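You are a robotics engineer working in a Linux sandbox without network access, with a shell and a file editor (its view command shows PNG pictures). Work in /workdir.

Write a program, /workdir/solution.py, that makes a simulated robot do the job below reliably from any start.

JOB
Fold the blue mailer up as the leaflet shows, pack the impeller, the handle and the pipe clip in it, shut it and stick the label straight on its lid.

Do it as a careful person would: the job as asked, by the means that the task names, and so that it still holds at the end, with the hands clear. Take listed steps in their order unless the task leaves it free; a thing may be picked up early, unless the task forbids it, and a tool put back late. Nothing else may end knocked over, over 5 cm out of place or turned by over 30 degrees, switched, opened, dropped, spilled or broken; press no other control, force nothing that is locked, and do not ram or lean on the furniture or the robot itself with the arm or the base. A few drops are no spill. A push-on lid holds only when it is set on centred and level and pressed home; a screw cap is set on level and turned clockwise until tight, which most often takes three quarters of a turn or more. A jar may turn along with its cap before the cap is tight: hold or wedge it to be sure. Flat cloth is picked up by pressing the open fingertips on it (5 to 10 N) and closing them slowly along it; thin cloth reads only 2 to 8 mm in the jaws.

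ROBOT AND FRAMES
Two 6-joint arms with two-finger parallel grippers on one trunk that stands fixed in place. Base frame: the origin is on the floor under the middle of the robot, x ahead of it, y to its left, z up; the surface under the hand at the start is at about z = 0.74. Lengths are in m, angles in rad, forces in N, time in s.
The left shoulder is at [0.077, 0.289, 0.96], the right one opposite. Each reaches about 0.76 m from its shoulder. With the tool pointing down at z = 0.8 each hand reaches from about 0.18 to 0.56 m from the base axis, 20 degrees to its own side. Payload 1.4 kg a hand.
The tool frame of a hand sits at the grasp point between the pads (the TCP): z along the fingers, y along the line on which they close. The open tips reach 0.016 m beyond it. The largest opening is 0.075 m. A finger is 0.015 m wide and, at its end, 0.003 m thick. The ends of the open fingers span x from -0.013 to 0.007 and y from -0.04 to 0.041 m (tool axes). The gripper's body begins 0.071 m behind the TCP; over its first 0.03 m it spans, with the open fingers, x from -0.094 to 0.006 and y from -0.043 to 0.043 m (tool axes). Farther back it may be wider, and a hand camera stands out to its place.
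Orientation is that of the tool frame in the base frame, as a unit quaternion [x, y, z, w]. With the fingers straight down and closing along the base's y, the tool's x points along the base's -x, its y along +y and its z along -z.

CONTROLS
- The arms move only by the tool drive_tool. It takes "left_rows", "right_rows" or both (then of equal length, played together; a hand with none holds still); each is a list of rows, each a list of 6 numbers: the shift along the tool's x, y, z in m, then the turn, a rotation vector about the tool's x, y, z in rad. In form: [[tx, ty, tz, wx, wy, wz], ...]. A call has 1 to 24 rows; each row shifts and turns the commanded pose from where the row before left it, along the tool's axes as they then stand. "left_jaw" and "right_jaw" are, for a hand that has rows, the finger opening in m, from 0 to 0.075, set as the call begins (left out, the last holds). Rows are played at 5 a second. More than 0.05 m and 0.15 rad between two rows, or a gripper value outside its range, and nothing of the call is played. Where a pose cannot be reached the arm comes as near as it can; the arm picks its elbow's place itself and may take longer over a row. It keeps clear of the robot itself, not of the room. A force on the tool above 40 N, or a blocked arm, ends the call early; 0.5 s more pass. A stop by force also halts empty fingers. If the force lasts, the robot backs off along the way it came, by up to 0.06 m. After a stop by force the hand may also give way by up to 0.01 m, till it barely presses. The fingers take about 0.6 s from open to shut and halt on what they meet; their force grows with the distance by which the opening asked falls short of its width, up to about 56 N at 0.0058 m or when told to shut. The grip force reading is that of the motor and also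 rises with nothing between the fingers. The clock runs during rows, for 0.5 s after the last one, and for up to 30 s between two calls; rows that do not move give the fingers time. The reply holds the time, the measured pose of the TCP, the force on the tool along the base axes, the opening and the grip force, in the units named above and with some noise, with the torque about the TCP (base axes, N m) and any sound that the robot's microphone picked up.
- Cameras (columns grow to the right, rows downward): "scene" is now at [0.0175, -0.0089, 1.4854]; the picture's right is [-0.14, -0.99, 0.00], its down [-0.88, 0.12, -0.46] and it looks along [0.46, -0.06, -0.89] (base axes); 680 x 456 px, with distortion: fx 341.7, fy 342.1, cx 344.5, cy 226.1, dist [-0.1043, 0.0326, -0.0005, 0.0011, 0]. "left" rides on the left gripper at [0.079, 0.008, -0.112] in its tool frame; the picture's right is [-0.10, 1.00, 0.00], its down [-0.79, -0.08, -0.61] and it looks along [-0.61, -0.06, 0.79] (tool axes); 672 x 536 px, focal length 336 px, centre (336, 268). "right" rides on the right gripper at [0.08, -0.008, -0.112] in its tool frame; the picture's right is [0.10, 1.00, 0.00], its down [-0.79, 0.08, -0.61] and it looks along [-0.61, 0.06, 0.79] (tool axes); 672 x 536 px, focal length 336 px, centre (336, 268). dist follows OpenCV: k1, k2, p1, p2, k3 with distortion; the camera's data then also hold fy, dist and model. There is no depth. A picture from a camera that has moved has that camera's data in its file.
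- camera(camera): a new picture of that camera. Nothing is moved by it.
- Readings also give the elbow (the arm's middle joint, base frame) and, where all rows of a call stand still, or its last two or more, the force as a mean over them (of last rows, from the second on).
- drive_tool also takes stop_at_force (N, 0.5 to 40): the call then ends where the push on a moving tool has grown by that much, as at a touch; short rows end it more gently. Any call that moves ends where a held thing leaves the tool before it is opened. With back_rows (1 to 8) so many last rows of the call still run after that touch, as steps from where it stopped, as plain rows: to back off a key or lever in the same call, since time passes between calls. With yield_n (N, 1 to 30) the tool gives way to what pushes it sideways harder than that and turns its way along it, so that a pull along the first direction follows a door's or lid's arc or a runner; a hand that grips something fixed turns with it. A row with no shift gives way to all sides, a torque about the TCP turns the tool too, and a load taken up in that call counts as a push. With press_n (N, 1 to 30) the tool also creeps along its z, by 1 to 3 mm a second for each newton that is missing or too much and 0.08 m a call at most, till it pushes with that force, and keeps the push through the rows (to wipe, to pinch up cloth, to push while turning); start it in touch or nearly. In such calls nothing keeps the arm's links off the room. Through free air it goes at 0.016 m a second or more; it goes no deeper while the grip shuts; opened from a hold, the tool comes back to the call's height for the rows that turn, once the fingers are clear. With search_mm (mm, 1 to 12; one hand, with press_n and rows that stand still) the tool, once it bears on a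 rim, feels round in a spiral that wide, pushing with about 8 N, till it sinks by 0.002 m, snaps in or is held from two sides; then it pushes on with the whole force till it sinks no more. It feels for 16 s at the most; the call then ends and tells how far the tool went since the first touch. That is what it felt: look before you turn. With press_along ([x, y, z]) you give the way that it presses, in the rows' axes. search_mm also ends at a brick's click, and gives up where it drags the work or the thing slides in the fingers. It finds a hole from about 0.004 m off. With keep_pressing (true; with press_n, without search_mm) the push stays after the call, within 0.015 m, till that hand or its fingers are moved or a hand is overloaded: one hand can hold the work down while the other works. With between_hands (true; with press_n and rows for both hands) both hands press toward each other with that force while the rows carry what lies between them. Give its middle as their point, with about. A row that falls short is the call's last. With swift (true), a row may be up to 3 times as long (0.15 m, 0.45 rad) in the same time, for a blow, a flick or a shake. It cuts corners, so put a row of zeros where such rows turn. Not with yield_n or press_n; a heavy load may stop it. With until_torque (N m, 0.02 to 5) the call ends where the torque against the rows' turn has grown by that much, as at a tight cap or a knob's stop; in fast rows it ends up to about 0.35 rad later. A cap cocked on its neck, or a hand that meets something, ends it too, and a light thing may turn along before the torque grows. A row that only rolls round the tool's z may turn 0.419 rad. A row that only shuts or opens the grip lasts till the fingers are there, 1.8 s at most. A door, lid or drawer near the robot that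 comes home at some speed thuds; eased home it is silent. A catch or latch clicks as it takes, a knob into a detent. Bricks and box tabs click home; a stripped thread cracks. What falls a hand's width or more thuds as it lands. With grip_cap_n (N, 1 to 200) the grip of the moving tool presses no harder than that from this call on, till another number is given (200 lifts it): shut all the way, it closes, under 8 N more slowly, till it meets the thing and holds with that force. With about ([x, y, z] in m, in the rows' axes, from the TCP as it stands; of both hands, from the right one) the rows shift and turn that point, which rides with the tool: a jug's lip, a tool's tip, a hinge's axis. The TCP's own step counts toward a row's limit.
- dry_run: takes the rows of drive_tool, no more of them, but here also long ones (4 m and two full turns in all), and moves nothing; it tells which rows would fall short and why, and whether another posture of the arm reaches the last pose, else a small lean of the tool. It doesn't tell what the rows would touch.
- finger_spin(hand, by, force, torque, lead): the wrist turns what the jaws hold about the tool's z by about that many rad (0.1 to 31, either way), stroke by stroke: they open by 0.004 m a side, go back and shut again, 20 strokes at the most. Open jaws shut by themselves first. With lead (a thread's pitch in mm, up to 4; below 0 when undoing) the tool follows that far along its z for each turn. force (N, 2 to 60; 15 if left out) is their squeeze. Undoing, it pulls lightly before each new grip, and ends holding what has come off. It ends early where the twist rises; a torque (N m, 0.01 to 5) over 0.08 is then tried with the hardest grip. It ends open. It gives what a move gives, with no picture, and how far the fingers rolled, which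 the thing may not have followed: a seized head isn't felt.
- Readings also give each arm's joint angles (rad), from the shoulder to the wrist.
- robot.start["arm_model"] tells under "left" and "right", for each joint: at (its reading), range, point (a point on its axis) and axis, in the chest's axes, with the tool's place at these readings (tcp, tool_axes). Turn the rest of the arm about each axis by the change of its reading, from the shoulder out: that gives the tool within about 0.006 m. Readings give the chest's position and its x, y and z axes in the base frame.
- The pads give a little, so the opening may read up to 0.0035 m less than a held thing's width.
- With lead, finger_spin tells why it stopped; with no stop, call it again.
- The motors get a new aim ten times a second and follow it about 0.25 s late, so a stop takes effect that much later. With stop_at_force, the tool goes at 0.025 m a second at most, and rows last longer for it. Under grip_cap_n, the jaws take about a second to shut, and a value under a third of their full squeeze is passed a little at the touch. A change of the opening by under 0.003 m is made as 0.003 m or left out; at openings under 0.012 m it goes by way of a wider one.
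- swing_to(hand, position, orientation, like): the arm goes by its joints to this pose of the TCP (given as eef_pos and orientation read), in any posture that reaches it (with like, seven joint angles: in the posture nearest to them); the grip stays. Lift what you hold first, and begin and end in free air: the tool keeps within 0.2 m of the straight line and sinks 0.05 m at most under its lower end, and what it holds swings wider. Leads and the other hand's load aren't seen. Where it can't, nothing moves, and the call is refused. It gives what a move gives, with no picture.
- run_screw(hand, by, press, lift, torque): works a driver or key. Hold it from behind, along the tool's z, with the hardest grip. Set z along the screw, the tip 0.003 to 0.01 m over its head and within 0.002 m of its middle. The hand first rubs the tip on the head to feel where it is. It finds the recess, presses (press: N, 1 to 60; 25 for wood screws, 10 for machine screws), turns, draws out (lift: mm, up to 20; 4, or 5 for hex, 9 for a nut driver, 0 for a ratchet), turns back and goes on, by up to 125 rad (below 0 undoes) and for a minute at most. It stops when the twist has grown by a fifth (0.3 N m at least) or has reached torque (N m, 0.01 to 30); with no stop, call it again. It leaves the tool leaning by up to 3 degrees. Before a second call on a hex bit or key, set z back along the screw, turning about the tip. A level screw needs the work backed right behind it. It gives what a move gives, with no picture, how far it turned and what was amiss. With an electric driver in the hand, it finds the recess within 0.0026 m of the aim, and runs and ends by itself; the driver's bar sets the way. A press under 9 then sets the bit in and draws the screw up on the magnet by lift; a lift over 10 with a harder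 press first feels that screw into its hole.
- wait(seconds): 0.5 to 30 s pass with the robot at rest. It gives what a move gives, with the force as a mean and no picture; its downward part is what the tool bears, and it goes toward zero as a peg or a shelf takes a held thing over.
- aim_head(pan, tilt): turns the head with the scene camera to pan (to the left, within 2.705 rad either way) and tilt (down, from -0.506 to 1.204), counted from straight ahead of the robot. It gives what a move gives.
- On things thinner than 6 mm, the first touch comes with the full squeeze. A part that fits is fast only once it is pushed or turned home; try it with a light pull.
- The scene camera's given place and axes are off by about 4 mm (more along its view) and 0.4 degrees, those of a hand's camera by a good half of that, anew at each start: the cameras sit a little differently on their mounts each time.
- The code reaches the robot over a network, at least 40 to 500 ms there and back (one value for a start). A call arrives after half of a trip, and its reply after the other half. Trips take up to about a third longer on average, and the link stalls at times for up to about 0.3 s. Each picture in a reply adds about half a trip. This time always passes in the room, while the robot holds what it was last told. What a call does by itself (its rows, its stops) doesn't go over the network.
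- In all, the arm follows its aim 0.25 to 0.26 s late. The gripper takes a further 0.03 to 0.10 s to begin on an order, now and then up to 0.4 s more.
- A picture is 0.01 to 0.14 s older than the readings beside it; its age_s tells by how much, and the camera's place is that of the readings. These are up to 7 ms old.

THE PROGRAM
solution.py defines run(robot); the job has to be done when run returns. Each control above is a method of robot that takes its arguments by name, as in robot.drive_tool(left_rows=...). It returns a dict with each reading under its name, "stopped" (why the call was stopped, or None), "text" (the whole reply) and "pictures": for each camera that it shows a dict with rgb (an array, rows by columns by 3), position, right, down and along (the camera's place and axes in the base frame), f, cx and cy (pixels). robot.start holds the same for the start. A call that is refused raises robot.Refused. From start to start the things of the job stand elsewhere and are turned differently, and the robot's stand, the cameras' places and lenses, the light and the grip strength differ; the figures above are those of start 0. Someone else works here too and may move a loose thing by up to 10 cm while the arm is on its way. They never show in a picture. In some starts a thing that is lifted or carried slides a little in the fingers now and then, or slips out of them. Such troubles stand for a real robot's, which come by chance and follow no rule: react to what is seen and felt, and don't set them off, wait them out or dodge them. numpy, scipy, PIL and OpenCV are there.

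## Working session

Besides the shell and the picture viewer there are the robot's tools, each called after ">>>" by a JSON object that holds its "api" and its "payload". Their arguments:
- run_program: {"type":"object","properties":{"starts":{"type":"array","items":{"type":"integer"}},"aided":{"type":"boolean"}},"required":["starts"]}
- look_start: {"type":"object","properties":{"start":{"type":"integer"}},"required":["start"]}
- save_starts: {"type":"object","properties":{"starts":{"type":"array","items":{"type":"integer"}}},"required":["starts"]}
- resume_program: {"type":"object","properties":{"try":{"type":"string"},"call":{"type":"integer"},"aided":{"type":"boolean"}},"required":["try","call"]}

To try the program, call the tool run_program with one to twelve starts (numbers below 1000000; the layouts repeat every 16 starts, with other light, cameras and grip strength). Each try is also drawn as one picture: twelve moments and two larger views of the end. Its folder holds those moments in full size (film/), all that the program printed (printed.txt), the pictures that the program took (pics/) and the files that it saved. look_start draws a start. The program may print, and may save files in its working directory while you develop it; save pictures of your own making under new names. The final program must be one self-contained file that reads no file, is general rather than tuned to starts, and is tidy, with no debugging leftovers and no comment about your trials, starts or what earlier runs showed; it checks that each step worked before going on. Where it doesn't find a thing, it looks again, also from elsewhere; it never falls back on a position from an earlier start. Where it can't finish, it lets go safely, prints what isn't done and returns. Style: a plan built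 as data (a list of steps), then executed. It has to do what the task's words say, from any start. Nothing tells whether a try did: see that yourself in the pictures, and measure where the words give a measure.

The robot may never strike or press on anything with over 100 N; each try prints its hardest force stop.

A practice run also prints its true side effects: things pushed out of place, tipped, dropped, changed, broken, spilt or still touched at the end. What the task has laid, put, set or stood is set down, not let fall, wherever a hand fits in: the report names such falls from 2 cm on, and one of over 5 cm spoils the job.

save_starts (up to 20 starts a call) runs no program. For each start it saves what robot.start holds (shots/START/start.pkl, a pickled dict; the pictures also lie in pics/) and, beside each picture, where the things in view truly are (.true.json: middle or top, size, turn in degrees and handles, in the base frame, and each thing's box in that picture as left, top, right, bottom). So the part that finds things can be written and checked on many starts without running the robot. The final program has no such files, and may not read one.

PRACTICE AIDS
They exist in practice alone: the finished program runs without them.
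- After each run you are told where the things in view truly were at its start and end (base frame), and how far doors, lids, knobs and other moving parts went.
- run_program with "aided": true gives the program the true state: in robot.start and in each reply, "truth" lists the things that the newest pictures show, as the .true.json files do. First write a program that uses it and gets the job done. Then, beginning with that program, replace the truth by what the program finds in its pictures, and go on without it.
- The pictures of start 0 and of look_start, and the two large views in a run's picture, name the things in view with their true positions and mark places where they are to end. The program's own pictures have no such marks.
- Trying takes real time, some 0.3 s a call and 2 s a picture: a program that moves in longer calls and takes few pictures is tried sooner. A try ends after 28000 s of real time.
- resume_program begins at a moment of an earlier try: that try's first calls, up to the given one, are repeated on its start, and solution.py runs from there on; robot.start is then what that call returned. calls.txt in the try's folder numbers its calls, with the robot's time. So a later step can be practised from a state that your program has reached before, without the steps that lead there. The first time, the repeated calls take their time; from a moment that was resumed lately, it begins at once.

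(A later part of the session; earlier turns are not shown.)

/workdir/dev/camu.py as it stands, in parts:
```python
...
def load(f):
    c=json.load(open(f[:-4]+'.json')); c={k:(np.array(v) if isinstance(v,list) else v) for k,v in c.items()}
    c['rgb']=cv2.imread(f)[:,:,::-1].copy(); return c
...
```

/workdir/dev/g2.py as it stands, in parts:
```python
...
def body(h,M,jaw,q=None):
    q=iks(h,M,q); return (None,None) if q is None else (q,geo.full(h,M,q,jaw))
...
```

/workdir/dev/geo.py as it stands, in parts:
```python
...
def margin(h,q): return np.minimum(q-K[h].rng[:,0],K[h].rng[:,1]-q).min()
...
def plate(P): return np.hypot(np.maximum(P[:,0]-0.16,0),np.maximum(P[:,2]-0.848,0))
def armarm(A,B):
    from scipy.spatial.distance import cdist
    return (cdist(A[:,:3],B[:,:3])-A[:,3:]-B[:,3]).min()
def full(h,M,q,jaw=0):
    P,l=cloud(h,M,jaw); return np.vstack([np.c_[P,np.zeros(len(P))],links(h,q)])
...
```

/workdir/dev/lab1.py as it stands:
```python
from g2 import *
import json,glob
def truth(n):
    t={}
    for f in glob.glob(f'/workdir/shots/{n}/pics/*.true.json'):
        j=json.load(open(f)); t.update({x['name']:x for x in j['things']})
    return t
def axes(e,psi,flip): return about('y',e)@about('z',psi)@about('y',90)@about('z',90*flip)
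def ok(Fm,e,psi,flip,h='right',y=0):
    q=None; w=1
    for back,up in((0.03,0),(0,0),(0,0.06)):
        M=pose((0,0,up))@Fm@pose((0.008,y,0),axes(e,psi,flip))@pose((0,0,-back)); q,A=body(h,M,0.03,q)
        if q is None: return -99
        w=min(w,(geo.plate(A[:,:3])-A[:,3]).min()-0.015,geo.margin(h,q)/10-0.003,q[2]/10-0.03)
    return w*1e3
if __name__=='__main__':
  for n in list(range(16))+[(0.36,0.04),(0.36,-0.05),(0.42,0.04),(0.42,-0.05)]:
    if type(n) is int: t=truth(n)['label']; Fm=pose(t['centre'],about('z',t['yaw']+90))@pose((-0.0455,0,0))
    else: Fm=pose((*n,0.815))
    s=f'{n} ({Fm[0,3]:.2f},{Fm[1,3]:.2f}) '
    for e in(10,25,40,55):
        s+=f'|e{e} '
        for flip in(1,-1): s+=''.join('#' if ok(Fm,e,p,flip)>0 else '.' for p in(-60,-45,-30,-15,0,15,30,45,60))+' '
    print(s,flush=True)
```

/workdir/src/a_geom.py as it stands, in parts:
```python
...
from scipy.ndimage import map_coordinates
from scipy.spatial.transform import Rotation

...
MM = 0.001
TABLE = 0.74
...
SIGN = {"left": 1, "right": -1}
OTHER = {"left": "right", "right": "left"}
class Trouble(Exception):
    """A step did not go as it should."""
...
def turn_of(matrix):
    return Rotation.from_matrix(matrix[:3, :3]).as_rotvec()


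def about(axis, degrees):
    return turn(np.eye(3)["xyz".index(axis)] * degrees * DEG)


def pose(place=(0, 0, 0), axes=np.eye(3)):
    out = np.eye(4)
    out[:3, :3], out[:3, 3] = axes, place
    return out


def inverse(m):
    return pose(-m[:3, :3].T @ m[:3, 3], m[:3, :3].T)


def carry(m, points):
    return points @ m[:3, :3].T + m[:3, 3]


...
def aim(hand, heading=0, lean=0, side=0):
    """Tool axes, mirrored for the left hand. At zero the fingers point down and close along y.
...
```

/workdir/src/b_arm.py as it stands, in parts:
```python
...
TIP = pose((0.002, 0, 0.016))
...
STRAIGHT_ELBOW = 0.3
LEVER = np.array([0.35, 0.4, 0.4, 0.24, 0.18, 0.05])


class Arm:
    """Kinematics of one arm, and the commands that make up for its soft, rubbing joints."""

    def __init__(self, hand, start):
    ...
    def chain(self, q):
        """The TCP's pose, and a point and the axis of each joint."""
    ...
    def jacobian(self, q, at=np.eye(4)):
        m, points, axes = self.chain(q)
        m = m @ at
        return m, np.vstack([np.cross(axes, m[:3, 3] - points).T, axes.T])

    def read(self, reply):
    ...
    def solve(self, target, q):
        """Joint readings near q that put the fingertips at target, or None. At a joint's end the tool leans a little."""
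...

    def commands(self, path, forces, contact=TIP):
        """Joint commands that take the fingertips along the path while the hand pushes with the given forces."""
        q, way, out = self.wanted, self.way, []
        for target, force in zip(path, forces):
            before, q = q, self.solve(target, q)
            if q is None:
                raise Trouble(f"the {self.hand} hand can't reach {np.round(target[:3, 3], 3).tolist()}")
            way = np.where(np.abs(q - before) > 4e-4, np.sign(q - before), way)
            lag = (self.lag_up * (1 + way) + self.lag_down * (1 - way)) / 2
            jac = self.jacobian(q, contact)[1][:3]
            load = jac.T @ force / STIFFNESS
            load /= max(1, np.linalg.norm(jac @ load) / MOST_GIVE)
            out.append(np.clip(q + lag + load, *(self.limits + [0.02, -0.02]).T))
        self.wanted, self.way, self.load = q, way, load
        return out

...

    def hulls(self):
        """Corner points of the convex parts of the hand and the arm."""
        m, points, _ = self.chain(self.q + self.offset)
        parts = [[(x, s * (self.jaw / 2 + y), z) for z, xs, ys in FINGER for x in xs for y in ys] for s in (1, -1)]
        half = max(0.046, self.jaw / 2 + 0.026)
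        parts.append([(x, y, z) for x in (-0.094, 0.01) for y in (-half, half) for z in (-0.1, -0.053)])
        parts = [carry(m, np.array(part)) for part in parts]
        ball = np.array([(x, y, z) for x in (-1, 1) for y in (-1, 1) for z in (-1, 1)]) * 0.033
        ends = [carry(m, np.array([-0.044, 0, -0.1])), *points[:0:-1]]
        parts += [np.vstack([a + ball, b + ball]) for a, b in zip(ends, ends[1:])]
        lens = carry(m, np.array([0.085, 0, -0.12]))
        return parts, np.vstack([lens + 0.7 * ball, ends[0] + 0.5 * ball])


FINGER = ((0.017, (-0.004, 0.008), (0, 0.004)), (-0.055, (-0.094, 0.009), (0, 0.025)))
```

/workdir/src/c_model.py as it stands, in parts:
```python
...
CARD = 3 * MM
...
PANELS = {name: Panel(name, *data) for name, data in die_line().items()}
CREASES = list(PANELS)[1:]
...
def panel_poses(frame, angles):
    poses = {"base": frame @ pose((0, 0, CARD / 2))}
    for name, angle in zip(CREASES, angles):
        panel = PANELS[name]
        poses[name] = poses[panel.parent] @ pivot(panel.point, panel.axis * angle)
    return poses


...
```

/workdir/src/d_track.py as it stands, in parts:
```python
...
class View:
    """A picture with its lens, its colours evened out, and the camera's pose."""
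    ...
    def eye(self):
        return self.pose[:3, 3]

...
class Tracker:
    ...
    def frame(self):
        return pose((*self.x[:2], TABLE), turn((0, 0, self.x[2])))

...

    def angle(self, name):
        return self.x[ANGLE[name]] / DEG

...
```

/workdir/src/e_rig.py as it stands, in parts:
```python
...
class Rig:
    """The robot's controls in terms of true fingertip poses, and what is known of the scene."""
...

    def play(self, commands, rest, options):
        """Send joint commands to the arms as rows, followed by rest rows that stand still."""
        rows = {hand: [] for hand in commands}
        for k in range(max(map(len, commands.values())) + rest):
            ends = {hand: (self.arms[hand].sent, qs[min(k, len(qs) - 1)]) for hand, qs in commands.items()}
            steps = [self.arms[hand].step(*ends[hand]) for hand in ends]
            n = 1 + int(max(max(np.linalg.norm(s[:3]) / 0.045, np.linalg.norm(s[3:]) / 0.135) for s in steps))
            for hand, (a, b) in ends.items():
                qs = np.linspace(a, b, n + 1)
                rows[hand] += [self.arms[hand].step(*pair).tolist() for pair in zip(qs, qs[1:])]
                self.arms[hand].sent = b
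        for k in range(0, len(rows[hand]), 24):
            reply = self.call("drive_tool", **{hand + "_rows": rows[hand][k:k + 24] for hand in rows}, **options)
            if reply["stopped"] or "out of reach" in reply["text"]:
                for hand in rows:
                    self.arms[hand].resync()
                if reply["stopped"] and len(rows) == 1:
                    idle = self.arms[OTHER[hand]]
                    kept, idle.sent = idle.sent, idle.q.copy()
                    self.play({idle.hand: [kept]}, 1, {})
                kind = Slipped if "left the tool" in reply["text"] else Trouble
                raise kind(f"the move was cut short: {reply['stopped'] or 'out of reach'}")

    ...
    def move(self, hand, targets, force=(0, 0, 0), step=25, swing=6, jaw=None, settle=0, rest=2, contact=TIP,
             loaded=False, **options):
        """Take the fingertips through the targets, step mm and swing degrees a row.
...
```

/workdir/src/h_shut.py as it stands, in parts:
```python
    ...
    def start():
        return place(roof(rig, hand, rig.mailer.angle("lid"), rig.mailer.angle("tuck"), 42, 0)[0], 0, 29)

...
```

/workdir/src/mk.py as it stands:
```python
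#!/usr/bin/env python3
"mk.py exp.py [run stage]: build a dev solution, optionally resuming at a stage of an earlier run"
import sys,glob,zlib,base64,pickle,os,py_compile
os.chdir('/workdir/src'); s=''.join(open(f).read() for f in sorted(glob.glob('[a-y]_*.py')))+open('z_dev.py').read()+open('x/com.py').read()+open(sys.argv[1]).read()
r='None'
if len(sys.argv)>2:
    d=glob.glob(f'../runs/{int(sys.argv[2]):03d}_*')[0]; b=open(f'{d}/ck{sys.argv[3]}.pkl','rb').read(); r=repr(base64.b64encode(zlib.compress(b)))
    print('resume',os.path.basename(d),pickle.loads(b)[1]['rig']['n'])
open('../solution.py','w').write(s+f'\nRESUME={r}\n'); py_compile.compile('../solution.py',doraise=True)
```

>>> {"api": "resume_program", "payload": {"try": "084_start12", "call": 76, "aided": true}}

```text
start 12: the program ran to its end; ended at 118 s after 16 calls; force stops 0; side effects: wp label is still touched; picture: runs/085_start12/film.png
truly, at the start (base frame, m): blue mailer middle [0.272, 0.047, 0.741], turned -117.0 degrees; impeller middle [0.475, 0.272, 0.748], turned 91.0 degrees; blue mailer inside top [0.276, 0.045, 0.743], turned -117.0 degrees; handle middle [0.223, 0.278, 0.748], turned -165.0 degrees; pipe clip middle [0.334, 0.328, 0.748], turned -176.0 degrees; label middle [0.42, -0.373, 0.815], turned -98.0 degrees; blue mailer right outer wall middle [0.217, -0.062, 0.741], turned to -0.0 degrees (shut 90.0, open 0.0); blue mailer right back ear middle [0.302, -0.091, 0.741], turned to 0.0 degrees (shut 90.0, open 0.0); blue mailer right wall top middle [0.2, -0.096, 0.741], turned to 0.0 degrees (shut 90.0, open 0.0); blue mailer back wall middle [0.353, 0.006, 0.741], turned to -0.0 degrees (shut 90.0, open 0.0); blue mailer right inner wall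 middle [0.184, -0.128, 0.741], turned to 0.0 degrees (shut 90.0, open 0.0); blue mailer front wall middle [0.192, 0.088, 0.741], turned to 0.0 degrees (shut 90.0, open 0.0); blue mailer right lid wing middle [0.386, -0.125, 0.741], turned to 0.0 degrees (shut 90.0, open 0.0); blue mailer left inner wall middle [0.361, 0.223, 0.741], turned to 0.0 degrees (shut 90.0, open 0.0); blue mailer left wall top middle [0.344, 0.19, 0.741], turned to 0.0 degrees (shut 90.0, open 0.0); blue mailer lid middle [0.433, -0.034, 0.741], turned to -0.0 degrees (shut 90.0, open 0.0)
truly, at the end (base frame, m): blue mailer middle [0.247, 0.055, 0.742], turned -121.0 degrees; handle middle [0.223, 0.278, 0.748], turned -165.0 degrees; label middle [0.383, -0.045, 0.753], turned -90.0 degrees; blue mailer lid middle [0.401, -0.038, 0.741], turned to 0.0 degrees (shut 90.0, open 0.0); blue mailer back wall middle [0.325, 0.008, 0.741], turned to -0.0 degrees (shut 90.0, open 0.0); blue mailer tuck flap middle [0.474, -0.082, 0.742], turned to 0.2 degrees (shut 90.0, open 0.0); blue mailer left lid wing middle [0.453, 0.05, 0.742], turned to 0.1 degrees (shut 90.0, open 0.0); blue mailer right back ear middle [0.267, -0.086, 0.742], turned to 0.1 degrees (shut 90.0, open 0.0); blue mailer right lid wing middle [0.348, -0.126, 0.742], turned to 0.0 degrees (shut 90.0, open 0.0); blue mailer left back ear middle [0.38, 0.103, 0.742], turned to 0.2 degrees (shut 90.0, open 0.0); blue mailer right outer wall middle [0.184, -0.05, 0.742], turned to 0.0 degrees (shut 90.0, open 0.0); blue mailer left outer wall middle [0.31, 0.159, 0.742], turned to 0.1 degrees (shut 90.0, open 0.0); blue mailer right wall top middle [0.165, -0.082, 0.742], turned to 0.1 degrees (shut 90.0, open 0.0); blue mailer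 front wall middle [0.17, 0.101, 0.742], turned to 0.0 degrees (shut 90.0, open 0.0); blue mailer left wall top middle [0.33, 0.191, 0.742], turned to 0.0 degrees (shut 90.0, open 0.0); blue mailer right inner wall middle [0.146, -0.114, 0.742], turned to 0.1 degrees (shut 90.0, open 0.0)
truly, parts that move: blue mailer right outer wall turns from 90 (shut) to 0 (open) degrees: -0 at the start, -0 to -0 on the way, 0 at the end; blue mailer right back ear turns from 90 (shut) to 0 (open) degrees: 0 at the start, 0 to 0.1 on the way, 0.1 at the end; blue mailer right wall top turns from 90 (shut) to 0 (open) degrees: 0 at the start, 0 to 0.1 on the way, 0.1 at the end; blue mailer back wall turns from 90 (shut) to 0 (open) degrees: -0 at the start, -0 to -0 on the way, -0 at the end; blue mailer right inner wall turns from 90 (shut) to 0 (open) degrees: 0 at the start, 0 to 0.1 on the way, 0.1 at the end; blue mailer front wall turns from 90 (shut) to 0 (open) degrees: 0 at the start, 0 to 0 on the way, 0 at the end; blue mailer right lid wing turns from 90 (shut) to 0 (open) degrees: 0 at the start, 0 to 0 on the way, 0 at the end; blue mailer left inner wall turns from 90 (shut) to 0 (open) degrees: 0 at the start, 0 to 0 on the way, 0 at the end
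== 4 free @79 t=98.2
  !! 82 ['the right wrist leant on something, up to 4 N']
  !! 83 ['the right wrist leant on something, up to 4 N']
held 84 tip [358.4  -3.8 770.2] F [ 2.6  1.6 -2.9] j9.9/0.1 [0.383, -0.045, 0.752] [0.1, 0.091, 0.0] -90.0 0 [0.743, 0.761]
  !! 85 ['the right wrist leant on something, up to 4 N']
pull 2 86 tip [358.6  -7.6 768.2] F [0.1 1.7 2.4] j9.9/0.0 [0.383, -0.045, 0.751] [0.1, 0.091, 0.0] -90.0 0 [0.743, 0.76]
pull 4 88 tip [358.4  -7.6 768.1] F [0.7 0.9 0.7] j9.9/0.2 [0.383, -0.045, 0.751] [0.1, 0.091, 0.0] -90.0 0 [0.743, 0.759]
pull 6 90 tip [358.3  -7.6 768.4] F [1.6 0.8 1.6] j9.9/0.0 [0.383, -0.045, 0.751] [0.1, 0.091, 0.0] -90.0 0 [0.743, 0.759]
  !! 91 ['the right wrist leant on something, up to 6 N']
pull 9 92 tip [358.   -7.9 768. ] F [3.2 0.8 0.5] j9.9/0.0 [0.383, -0.045, 0.751] [0.1, 0.091, 0.0] -90.0 0 [0.743, 0.759]
  !! 93 ['the right wrist leant on something, up to 6 N']
pull 12 94 tip [358.   -7.9 768. ] F [ 2.3  0.4 -0.1] j9.9/0.1 [0.383, -0.045, 0.751] [0.1, 0.091, 0.0] -90.0 0 [0.743, 0.759]
  !! 95 ["right hand out of reach, approached as far as the arm can: row 5 (row 5: the arm would meet the robot's body; short by 0.004 m and 0.0 rad)", 'the right wrist leant on 
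EXC Trouble('the move was cut short: out of reach') [('free', 1673), ('move', 913), ('play', 885)]
```

```bash
cd /workdir/dev; cat > lab3.py <<'EOF'
from lab1 import *
def G(Fm,y,e,psi,flip): return Fm@pose((0.0303,y,0),about('y',e))@pose((-0.018,0,0.001),axes(0,psi,flip))
def ok3(Ms,h='right',jaw=0.024,extra=None):
    q=None
    for M in Ms:
        q,A=body(h,M,jaw,q)
        if q is None: return '.'
        if min((geo.plate(A[:,:3])-A[:,3]).min()-0.013,geo.margin(h,q)/10-0.004,q[2]/10-0.03)<0: return ','
        if extra and extra(A)<0.002: return 'f'
    return '#'
def feed(Fm):
    def f(A):
        L=S.carry(S.inverse(Fm),A[:,:3]); return (np.maximum(np.maximum(0.023-L[:,0],np.abs(L[:,1])-0.06),L[:,2])-A[:,3]).min()
    return f
PS=range(-60,61,15)
def pick(Fm,y,e,p,flip):
    g=G(Fm,y,e,p,flip); return ok3([g,g@pose((0,0,-0.022)),pose(Fm[:3,:3]@(0,-0.4*y,0.06))@g],extra=feed(Fm))
if __name__=='__main__':
  if sys.argv[1]=='a':
    for n in range(16):
      t=truth(n)['label']; Fm=pose(t['centre'],about('z',t['yaw']+90))@pose((-0.0455,0,0))
      for y in(0.04,):
        s=f'{n:2} {y:5} '
        for e in(25,45,65):
            s+=f'|e{e} '
            for flip in(1,-1): s+=''.join(pick(Fm,y,e,p,flip) for p in PS)+' '
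        print(s,flush=True)
  else:
    for b in((0.41,0.06,0),(0.41,-0.03,0),(0.47,0.0,0),(0.41,0.0,30),(0.41,0.0,-30)):
      Fm=pose((*b[:2],0.809),about('z',b[2]))@pose((-0.0455,-0.02,0))
      for y in(0.04,-0.04):
        s=f'{b} {y:5} '
        for e in(25,45,65):
            s+=f'|e{e} '
            for flip in(1,-1): s+=''.join(ok3([(g:=G(Fm,y,e,p,flip)),g@pose((0,0,-0.04)),pose((0.03,0,0.08))@g],jaw=0.01) for p in PS)+' '
        print(s,flush=True)
EOF
python3 lab3.py a > /tmp/a.txt & python3 lab3.py b; wait; cat /tmp/a.txt
```

```text
(0.41, 0.06, 0)  0.04 |e25 ......#,. ...#####. |e45 ......... ....##### |e65 ......... ....##### 
(0.41, 0.06, 0) -0.04 |e25 .....#... ...####.. |e45 ......### ..,###### |e65 ......... ...###### 
(0.41, -0.03, 0)  0.04 |e25 .....#,.. ..#####.. |e45 ......### ..####### |e65 .......,. ..,###### 
(0.41, -0.03, 0) -0.04 |e25 ......... .,####... |e45 .....#### ..####### |e65 .....#### ..####### 
(0.47, 0.0, 0)  0.04 |e25 .....#### ...#####. |e45 ......### ...###### |e65 .......,. ....##### 
(0.47, 0.0, 0) -0.04 |e25 ....##### ..#####.. |e45 .....#### ..####### |e65 .....#### ..,###### 
(0.41, 0.0, 30)  0.04 |e25 ...###### .,,###### |e45 ...###### .######## |e65 ...###### .######## 
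(0.41, 0.0, 30) -0.04 |e25 ..####### ########. |e45 ..####### ########. |e65 ..####### ########. 
(0.41, 0.0, -30)  0.04 |e25 ......... .....###, |e45 ......... ....##### |e65 ......... .....#### 
(0.41, 0.0, -30) -0.04 |e25 ......... ....##,,. |e45 ......... ....##### |e65 ......... ....##### 
 0  0.04 |e25 .#####... ..##..... |e45 ######... ##....... |e65 ######... ......... 
 1  0.04 |e25 ..#####ff .######## |e45 ..,#####f .######## |e65 ...#####f .######## 
 2  0.04 |e25 ......,,, #,,...... |e45 .....,,,, ##,...... |e65 ...#####f ######... 
 3  0.04 |e25 #####.... ,#....... |e45 #####.... ......... |e65 ####..... ......... 
 4  0.04 |e25 .....,,f, ##....... |e45 ....####f ####..... |e65 ..######f ######... 
 5  0.04 |e25 ..#####.. ......... |e45 #######.. ###...... |e65 #######.. ##,...... 
 6  0.04 |e25 ........, .####.... |e45 ....####f .######## |e65 ....####f .######## 
 7  0.04 |e25 ...####f. #...#.... |e45 ########. ####,.... |e65 #######,. ####..... 
 8  0.04 |e25 ..,,,,... ......... |e45 .,,###... ......... |e65 .#####... ......... 
 9  0.04 |e25 ......... ..####... |e45 ......##f ..####### |e65 ......##f ..####### 
10  0.04 |e25 .#####... ......... |e45 ######... ......... |e65 ######... ......... 
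11  0.04 |e25 ........, .,,,,,... |e45 ........, .##,,,... |e65 ........, .######.. 
12  0.04 |e25 ..#..##ff ####..... |e45 ..######f #######.. |e65 ..######f #######.. 
13  0.04 |e25 #######f. ######,.. |e45 ########. ######... |e65 #######.. ######... 
14  0.04 |e25 ....###ff ###...... |e45 .#######f ######... |e65 .#######f ######... 
15  0.04 |e25 ......#ff ###,..... |e45 ..######f #######.. |e65 ..######f #######.. 
```

```bash
cd /workdir/src; python3 - <<'EOF'
s=open('b_arm.py').read()
s=s.replace('''    def commands(self, path''','''    def posture(self, target, q=None):
        """Joint readings that put the fingertips exactly at target, found from q or else from scratch, or None."""
        out = target[:3, 3] - self.points[0]
        guesses = [(-np.arctan2(out[1], out[0]), 0.5, 1.5, 1.0, 1.57, roll) for roll in (0, 1.4, -1.4)]
        weight = np.repeat([1, 0.2], 3)
        for q in np.array(guesses if q is None else [q]):
            last = np.inf
            for k in range(25):
                m, jac = self.jacobian(q + self.offset, TIP)
                miss, jac = weight * np.r_[(target - m)[:3, 3], turn_of(target @ inverse(m))], weight[:, None] * jac
                if np.linalg.norm(miss) < 3e-4:
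                    return q
                if k > 4 and np.linalg.norm(miss) > 0.9 * last:
                    break
                step, last = np.linalg.solve(jac.T @ jac + 1e-4 * np.eye(6), jac.T @ miss), np.linalg.norm(miss)
                q = np.clip(q + step * min(1, 0.6 / np.abs(step).max()), *(self.limits + [0.06, -0.06]).T)
        return None

    def commands(self, path''')
s=s.replace('''    def hulls(self):''','''    def balls(self, q, jaw):
        """Middles and radii of balls that stand for the arm and the hand, but for the fingertips."""
        m, points, axes = self.chain(q + self.offset)
        fingers = [(0.004 - k * 1.25 * d, s * (jaw / 2 + 0.2 * d), 0.016 - d, 0.003 + 0.07 * d)
                   for d in (0.025, 0.04, 0.055, 0.07) for k in (0, 0.33, 0.67, 1) for s in (1, -1)]
        hand = np.vstack([fingers, HAND])
        links = [np.linspace(a, b, n) for a, b, n in zip(points[1:], points[2:], (6, 8, 3, 3))]
        links = np.vstack(links + [points[k] + np.outer((1, -1), axes[k]) * 0.027 for k in (3, 4)])
        return np.vstack([carry(m, hand[:, :3]), links]), np.r_[hand[:, 3], np.full(len(links), 0.037)]

    def hulls(self):''')
s=s.replace('''FINGER = ((0.017, (-0.004, 0.008), (0, 0.004)), (-0.055, (-0.094, 0.009), (0, 0.025)))

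''','')
s=s.replace('''LEVER = np.array([0.35, 0.4, 0.4, 0.24, 0.18, 0.05])
''','''LEVER = np.array([0.35, 0.4, 0.4, 0.24, 0.18, 0.05])
FINGER = ((0.017, (-0.004, 0.008), (0, 0.004)), (-0.055, (-0.094, 0.009), (0, 0.025)))
HAND = np.array([(x, y, -0.078, 0.013) for x in (-0.083, -0.057, -0.031, -0.005) for y in (-0.032, 0, 0.032)]
                + [(-0.044, 0, -0.115, 0.032), (0.085, 0, -0.122, 0.033), (0.03, 0, -0.125, 0.015)])
PLINTH = np.array([0.16, 0.848])
''')
open('b_arm.py','w').write(s)
s=open('e_rig.py').read()
s=s.replace('''    def play(self''','''    def room(self, hand, path, jaw, *obstacles):
        """How much room (m) the arm has along a path, to its joints' ends, the robot and the obstacles.

        Each obstacle gives the distances of points from it. Returns the least room up to each pose."""
        arm, other, q, least, out = self.arms[hand], self.arms[OTHER[hand]], None, 0.03, []
        theirs, their_radii = other.balls(other.wanted, other.jaw)
        for target in path:
            q = arm.posture(target, q)
            if q is None:
                break
            middles, radii = arm.balls(q, jaw * MM)
            plinth = np.linalg.norm(np.maximum(middles[:, ::2] - PLINTH, 0), axis=1) - 0.012
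            gaps = [plinth, (cdist(middles, theirs) - their_radii).min(1) - 0.012, middles[:, 2] - TABLE + 0.01]
            gaps += [obstacle(middles) for obstacle in obstacles]
            least = min(least, np.min(gaps - radii), np.abs(arm.limits.T - q).min() / 10 - 0.006)
            out.append(least)
            if least < 0:
                break
        return np.array(out + [-1] * (len(path) - len(out)))

    def travel(self, hand, target, **options):
        """Go to a pose by the joints."""
        arm = self.arms[hand]
        q = arm.posture(target)
        if q is None:
            raise Trouble(f"the {hand} hand can't reach {np.round(target[:3, 3], 3).tolist()}")
        steps = np.linspace(arm.wanted, q, 2 + int(np.abs(q - arm.wanted).max() / 0.1))[1:]
        self.move(hand, [arm.chain(k + arm.offset)[0] @ TIP for k in steps], step=60, swing=12, **options)

    def play(self''')
open('e_rig.py','w').write(s)
s=open('a_geom.py').read()
s=s.replace('from scipy.spatial.transform','from scipy.spatial.distance import cdist\nfrom scipy.spatial.transform')
open('a_geom.py','w').write(s)
s=open('d_track.py').read()
s=s.replace('''    def angle(self, name):''','''    def distance(self, points, frame=None):
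        """How far points are from the card, with the mailer as it lies or in another frame."""
        gaps = []
        for name, m in panel_poses(self.frame if frame is None else frame, self.x[3:3 + len(CREASES)]).items():
            local = carry(inverse(m), points)
            beside = np.maximum((local @ PANELS[name].normals.T - PANELS[name].reach).max(1), 0)
            gaps.append(np.hypot(beside, local[:, 2]))
        return np.min(gaps, 0) - CARD / 2

    def angle(self, name):''')
open('d_track.py','w').write(s)
EOF
./mk.py x/l2.py; cd ../dev; cat > pk.py <<'EOF'
import sys,pickle,time,numpy as np; sys.path[:0]=['/workdir','/workdir/dev']; import solution as S
np.set_printoptions(precision=2,suppress=True)
class R:
    def __init__(s,n): s.start=pickle.load(open(f'/workdir/shots/{n}/start.pkl','rb'))
rig=S.Rig(R(0)); v=S.View('scene',rig.robot.start['pictures']['scene'])
for h in S.HANDS:
  a=rig.arms[h]; print(a.limits.T)
  for p,att in(((0.27,0.42,1.06),(0,30)),((0.3,0.42,1.05),(-20,25)),((0.28,0.45,1.02),(-20,15)),((0.28,0.36,0.97),(0,0))):
    M=S.pose(np.multiply(p,(1,S.SIGN[h],1)),S.aim(h,*att)); t=time.time(); q=a.posture(M); dt=time.time()-t
    if q is None: print(p,None); continue
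    P,r=a.balls(q,0.04); k=(v.eye[2]-0.76)/(v.eye[2]-P[:,2]); G=v.eye+(P-v.eye)*k[:,None]; m=(G[:,0]+r*k>0.2)&(G[:,0]-r*k<0.68)
    print(p,att,q,rig.room(h,[M],40),'hides |y|>',(np.abs(G[m,1])-(r*k)[m]).min().round(2),'maxy',np.abs(P[:,1]).max().round(2),f'{dt*1e3:.0f}ms')
EOF
python3 pk.py
```

```text
[[-2.58 -1.54  0.3  -1.54  0.03 -2.06]
 [ 3.02  2.06  3.05  1.54  3.11  2.06]]
(0.27, 0.42, 1.06) (0, 30) [-0.65 -0.33  1.74  1.3   1.26 -0.58] [0.02] hides |y|> 0.71 maxy 0.46 6ms
(0.3, 0.42, 1.05) (-20, 25) [-0.48 -0.21  1.69  1.24  1.52 -0.12] [0.02] hides |y|> 0.69 maxy 0.47 5ms
(0.28, 0.45, 1.02) (-20, 15) [-0.6  -0.08  1.67  1.3   1.51 -0.24] [0.02] hides |y|> 0.62 maxy 0.5 3ms
(0.28, 0.36, 0.97) (0, 0) [-0.22  0.    1.8   1.34  1.57 -0.22] [0.01] hides |y|> 0.49 maxy 0.39 3ms
[[-2.58 -1.54  0.3  -1.54  0.03 -2.06]
 [ 3.02  2.06  3.05  1.54  3.11  2.06]]
(0.27, 0.42, 1.06) (0, 30) [-0.65 -0.33  1.74  1.3   1.26 -0.58] [0.02] hides |y|> 0.69 maxy 0.46 6ms
(0.3, 0.42, 1.05) (-20, 25) [-0.48 -0.21  1.69  1.24  1.52 -0.12] [0.02] hides |y|> 0.67 maxy 0.47 5ms
(0.28, 0.45, 1.02) (-20, 15) [-0.6  -0.08  1.66  1.3   1.51 -0.24] [0.02] hides |y|> 0.6 maxy 0.5 4ms
(0.28, 0.36, 0.97) (0, 0) [-0.22  0.    1.8   1.34  1.57 -0.22] [0.01] hides |y|> 0.48 maxy 0.39 3ms
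```

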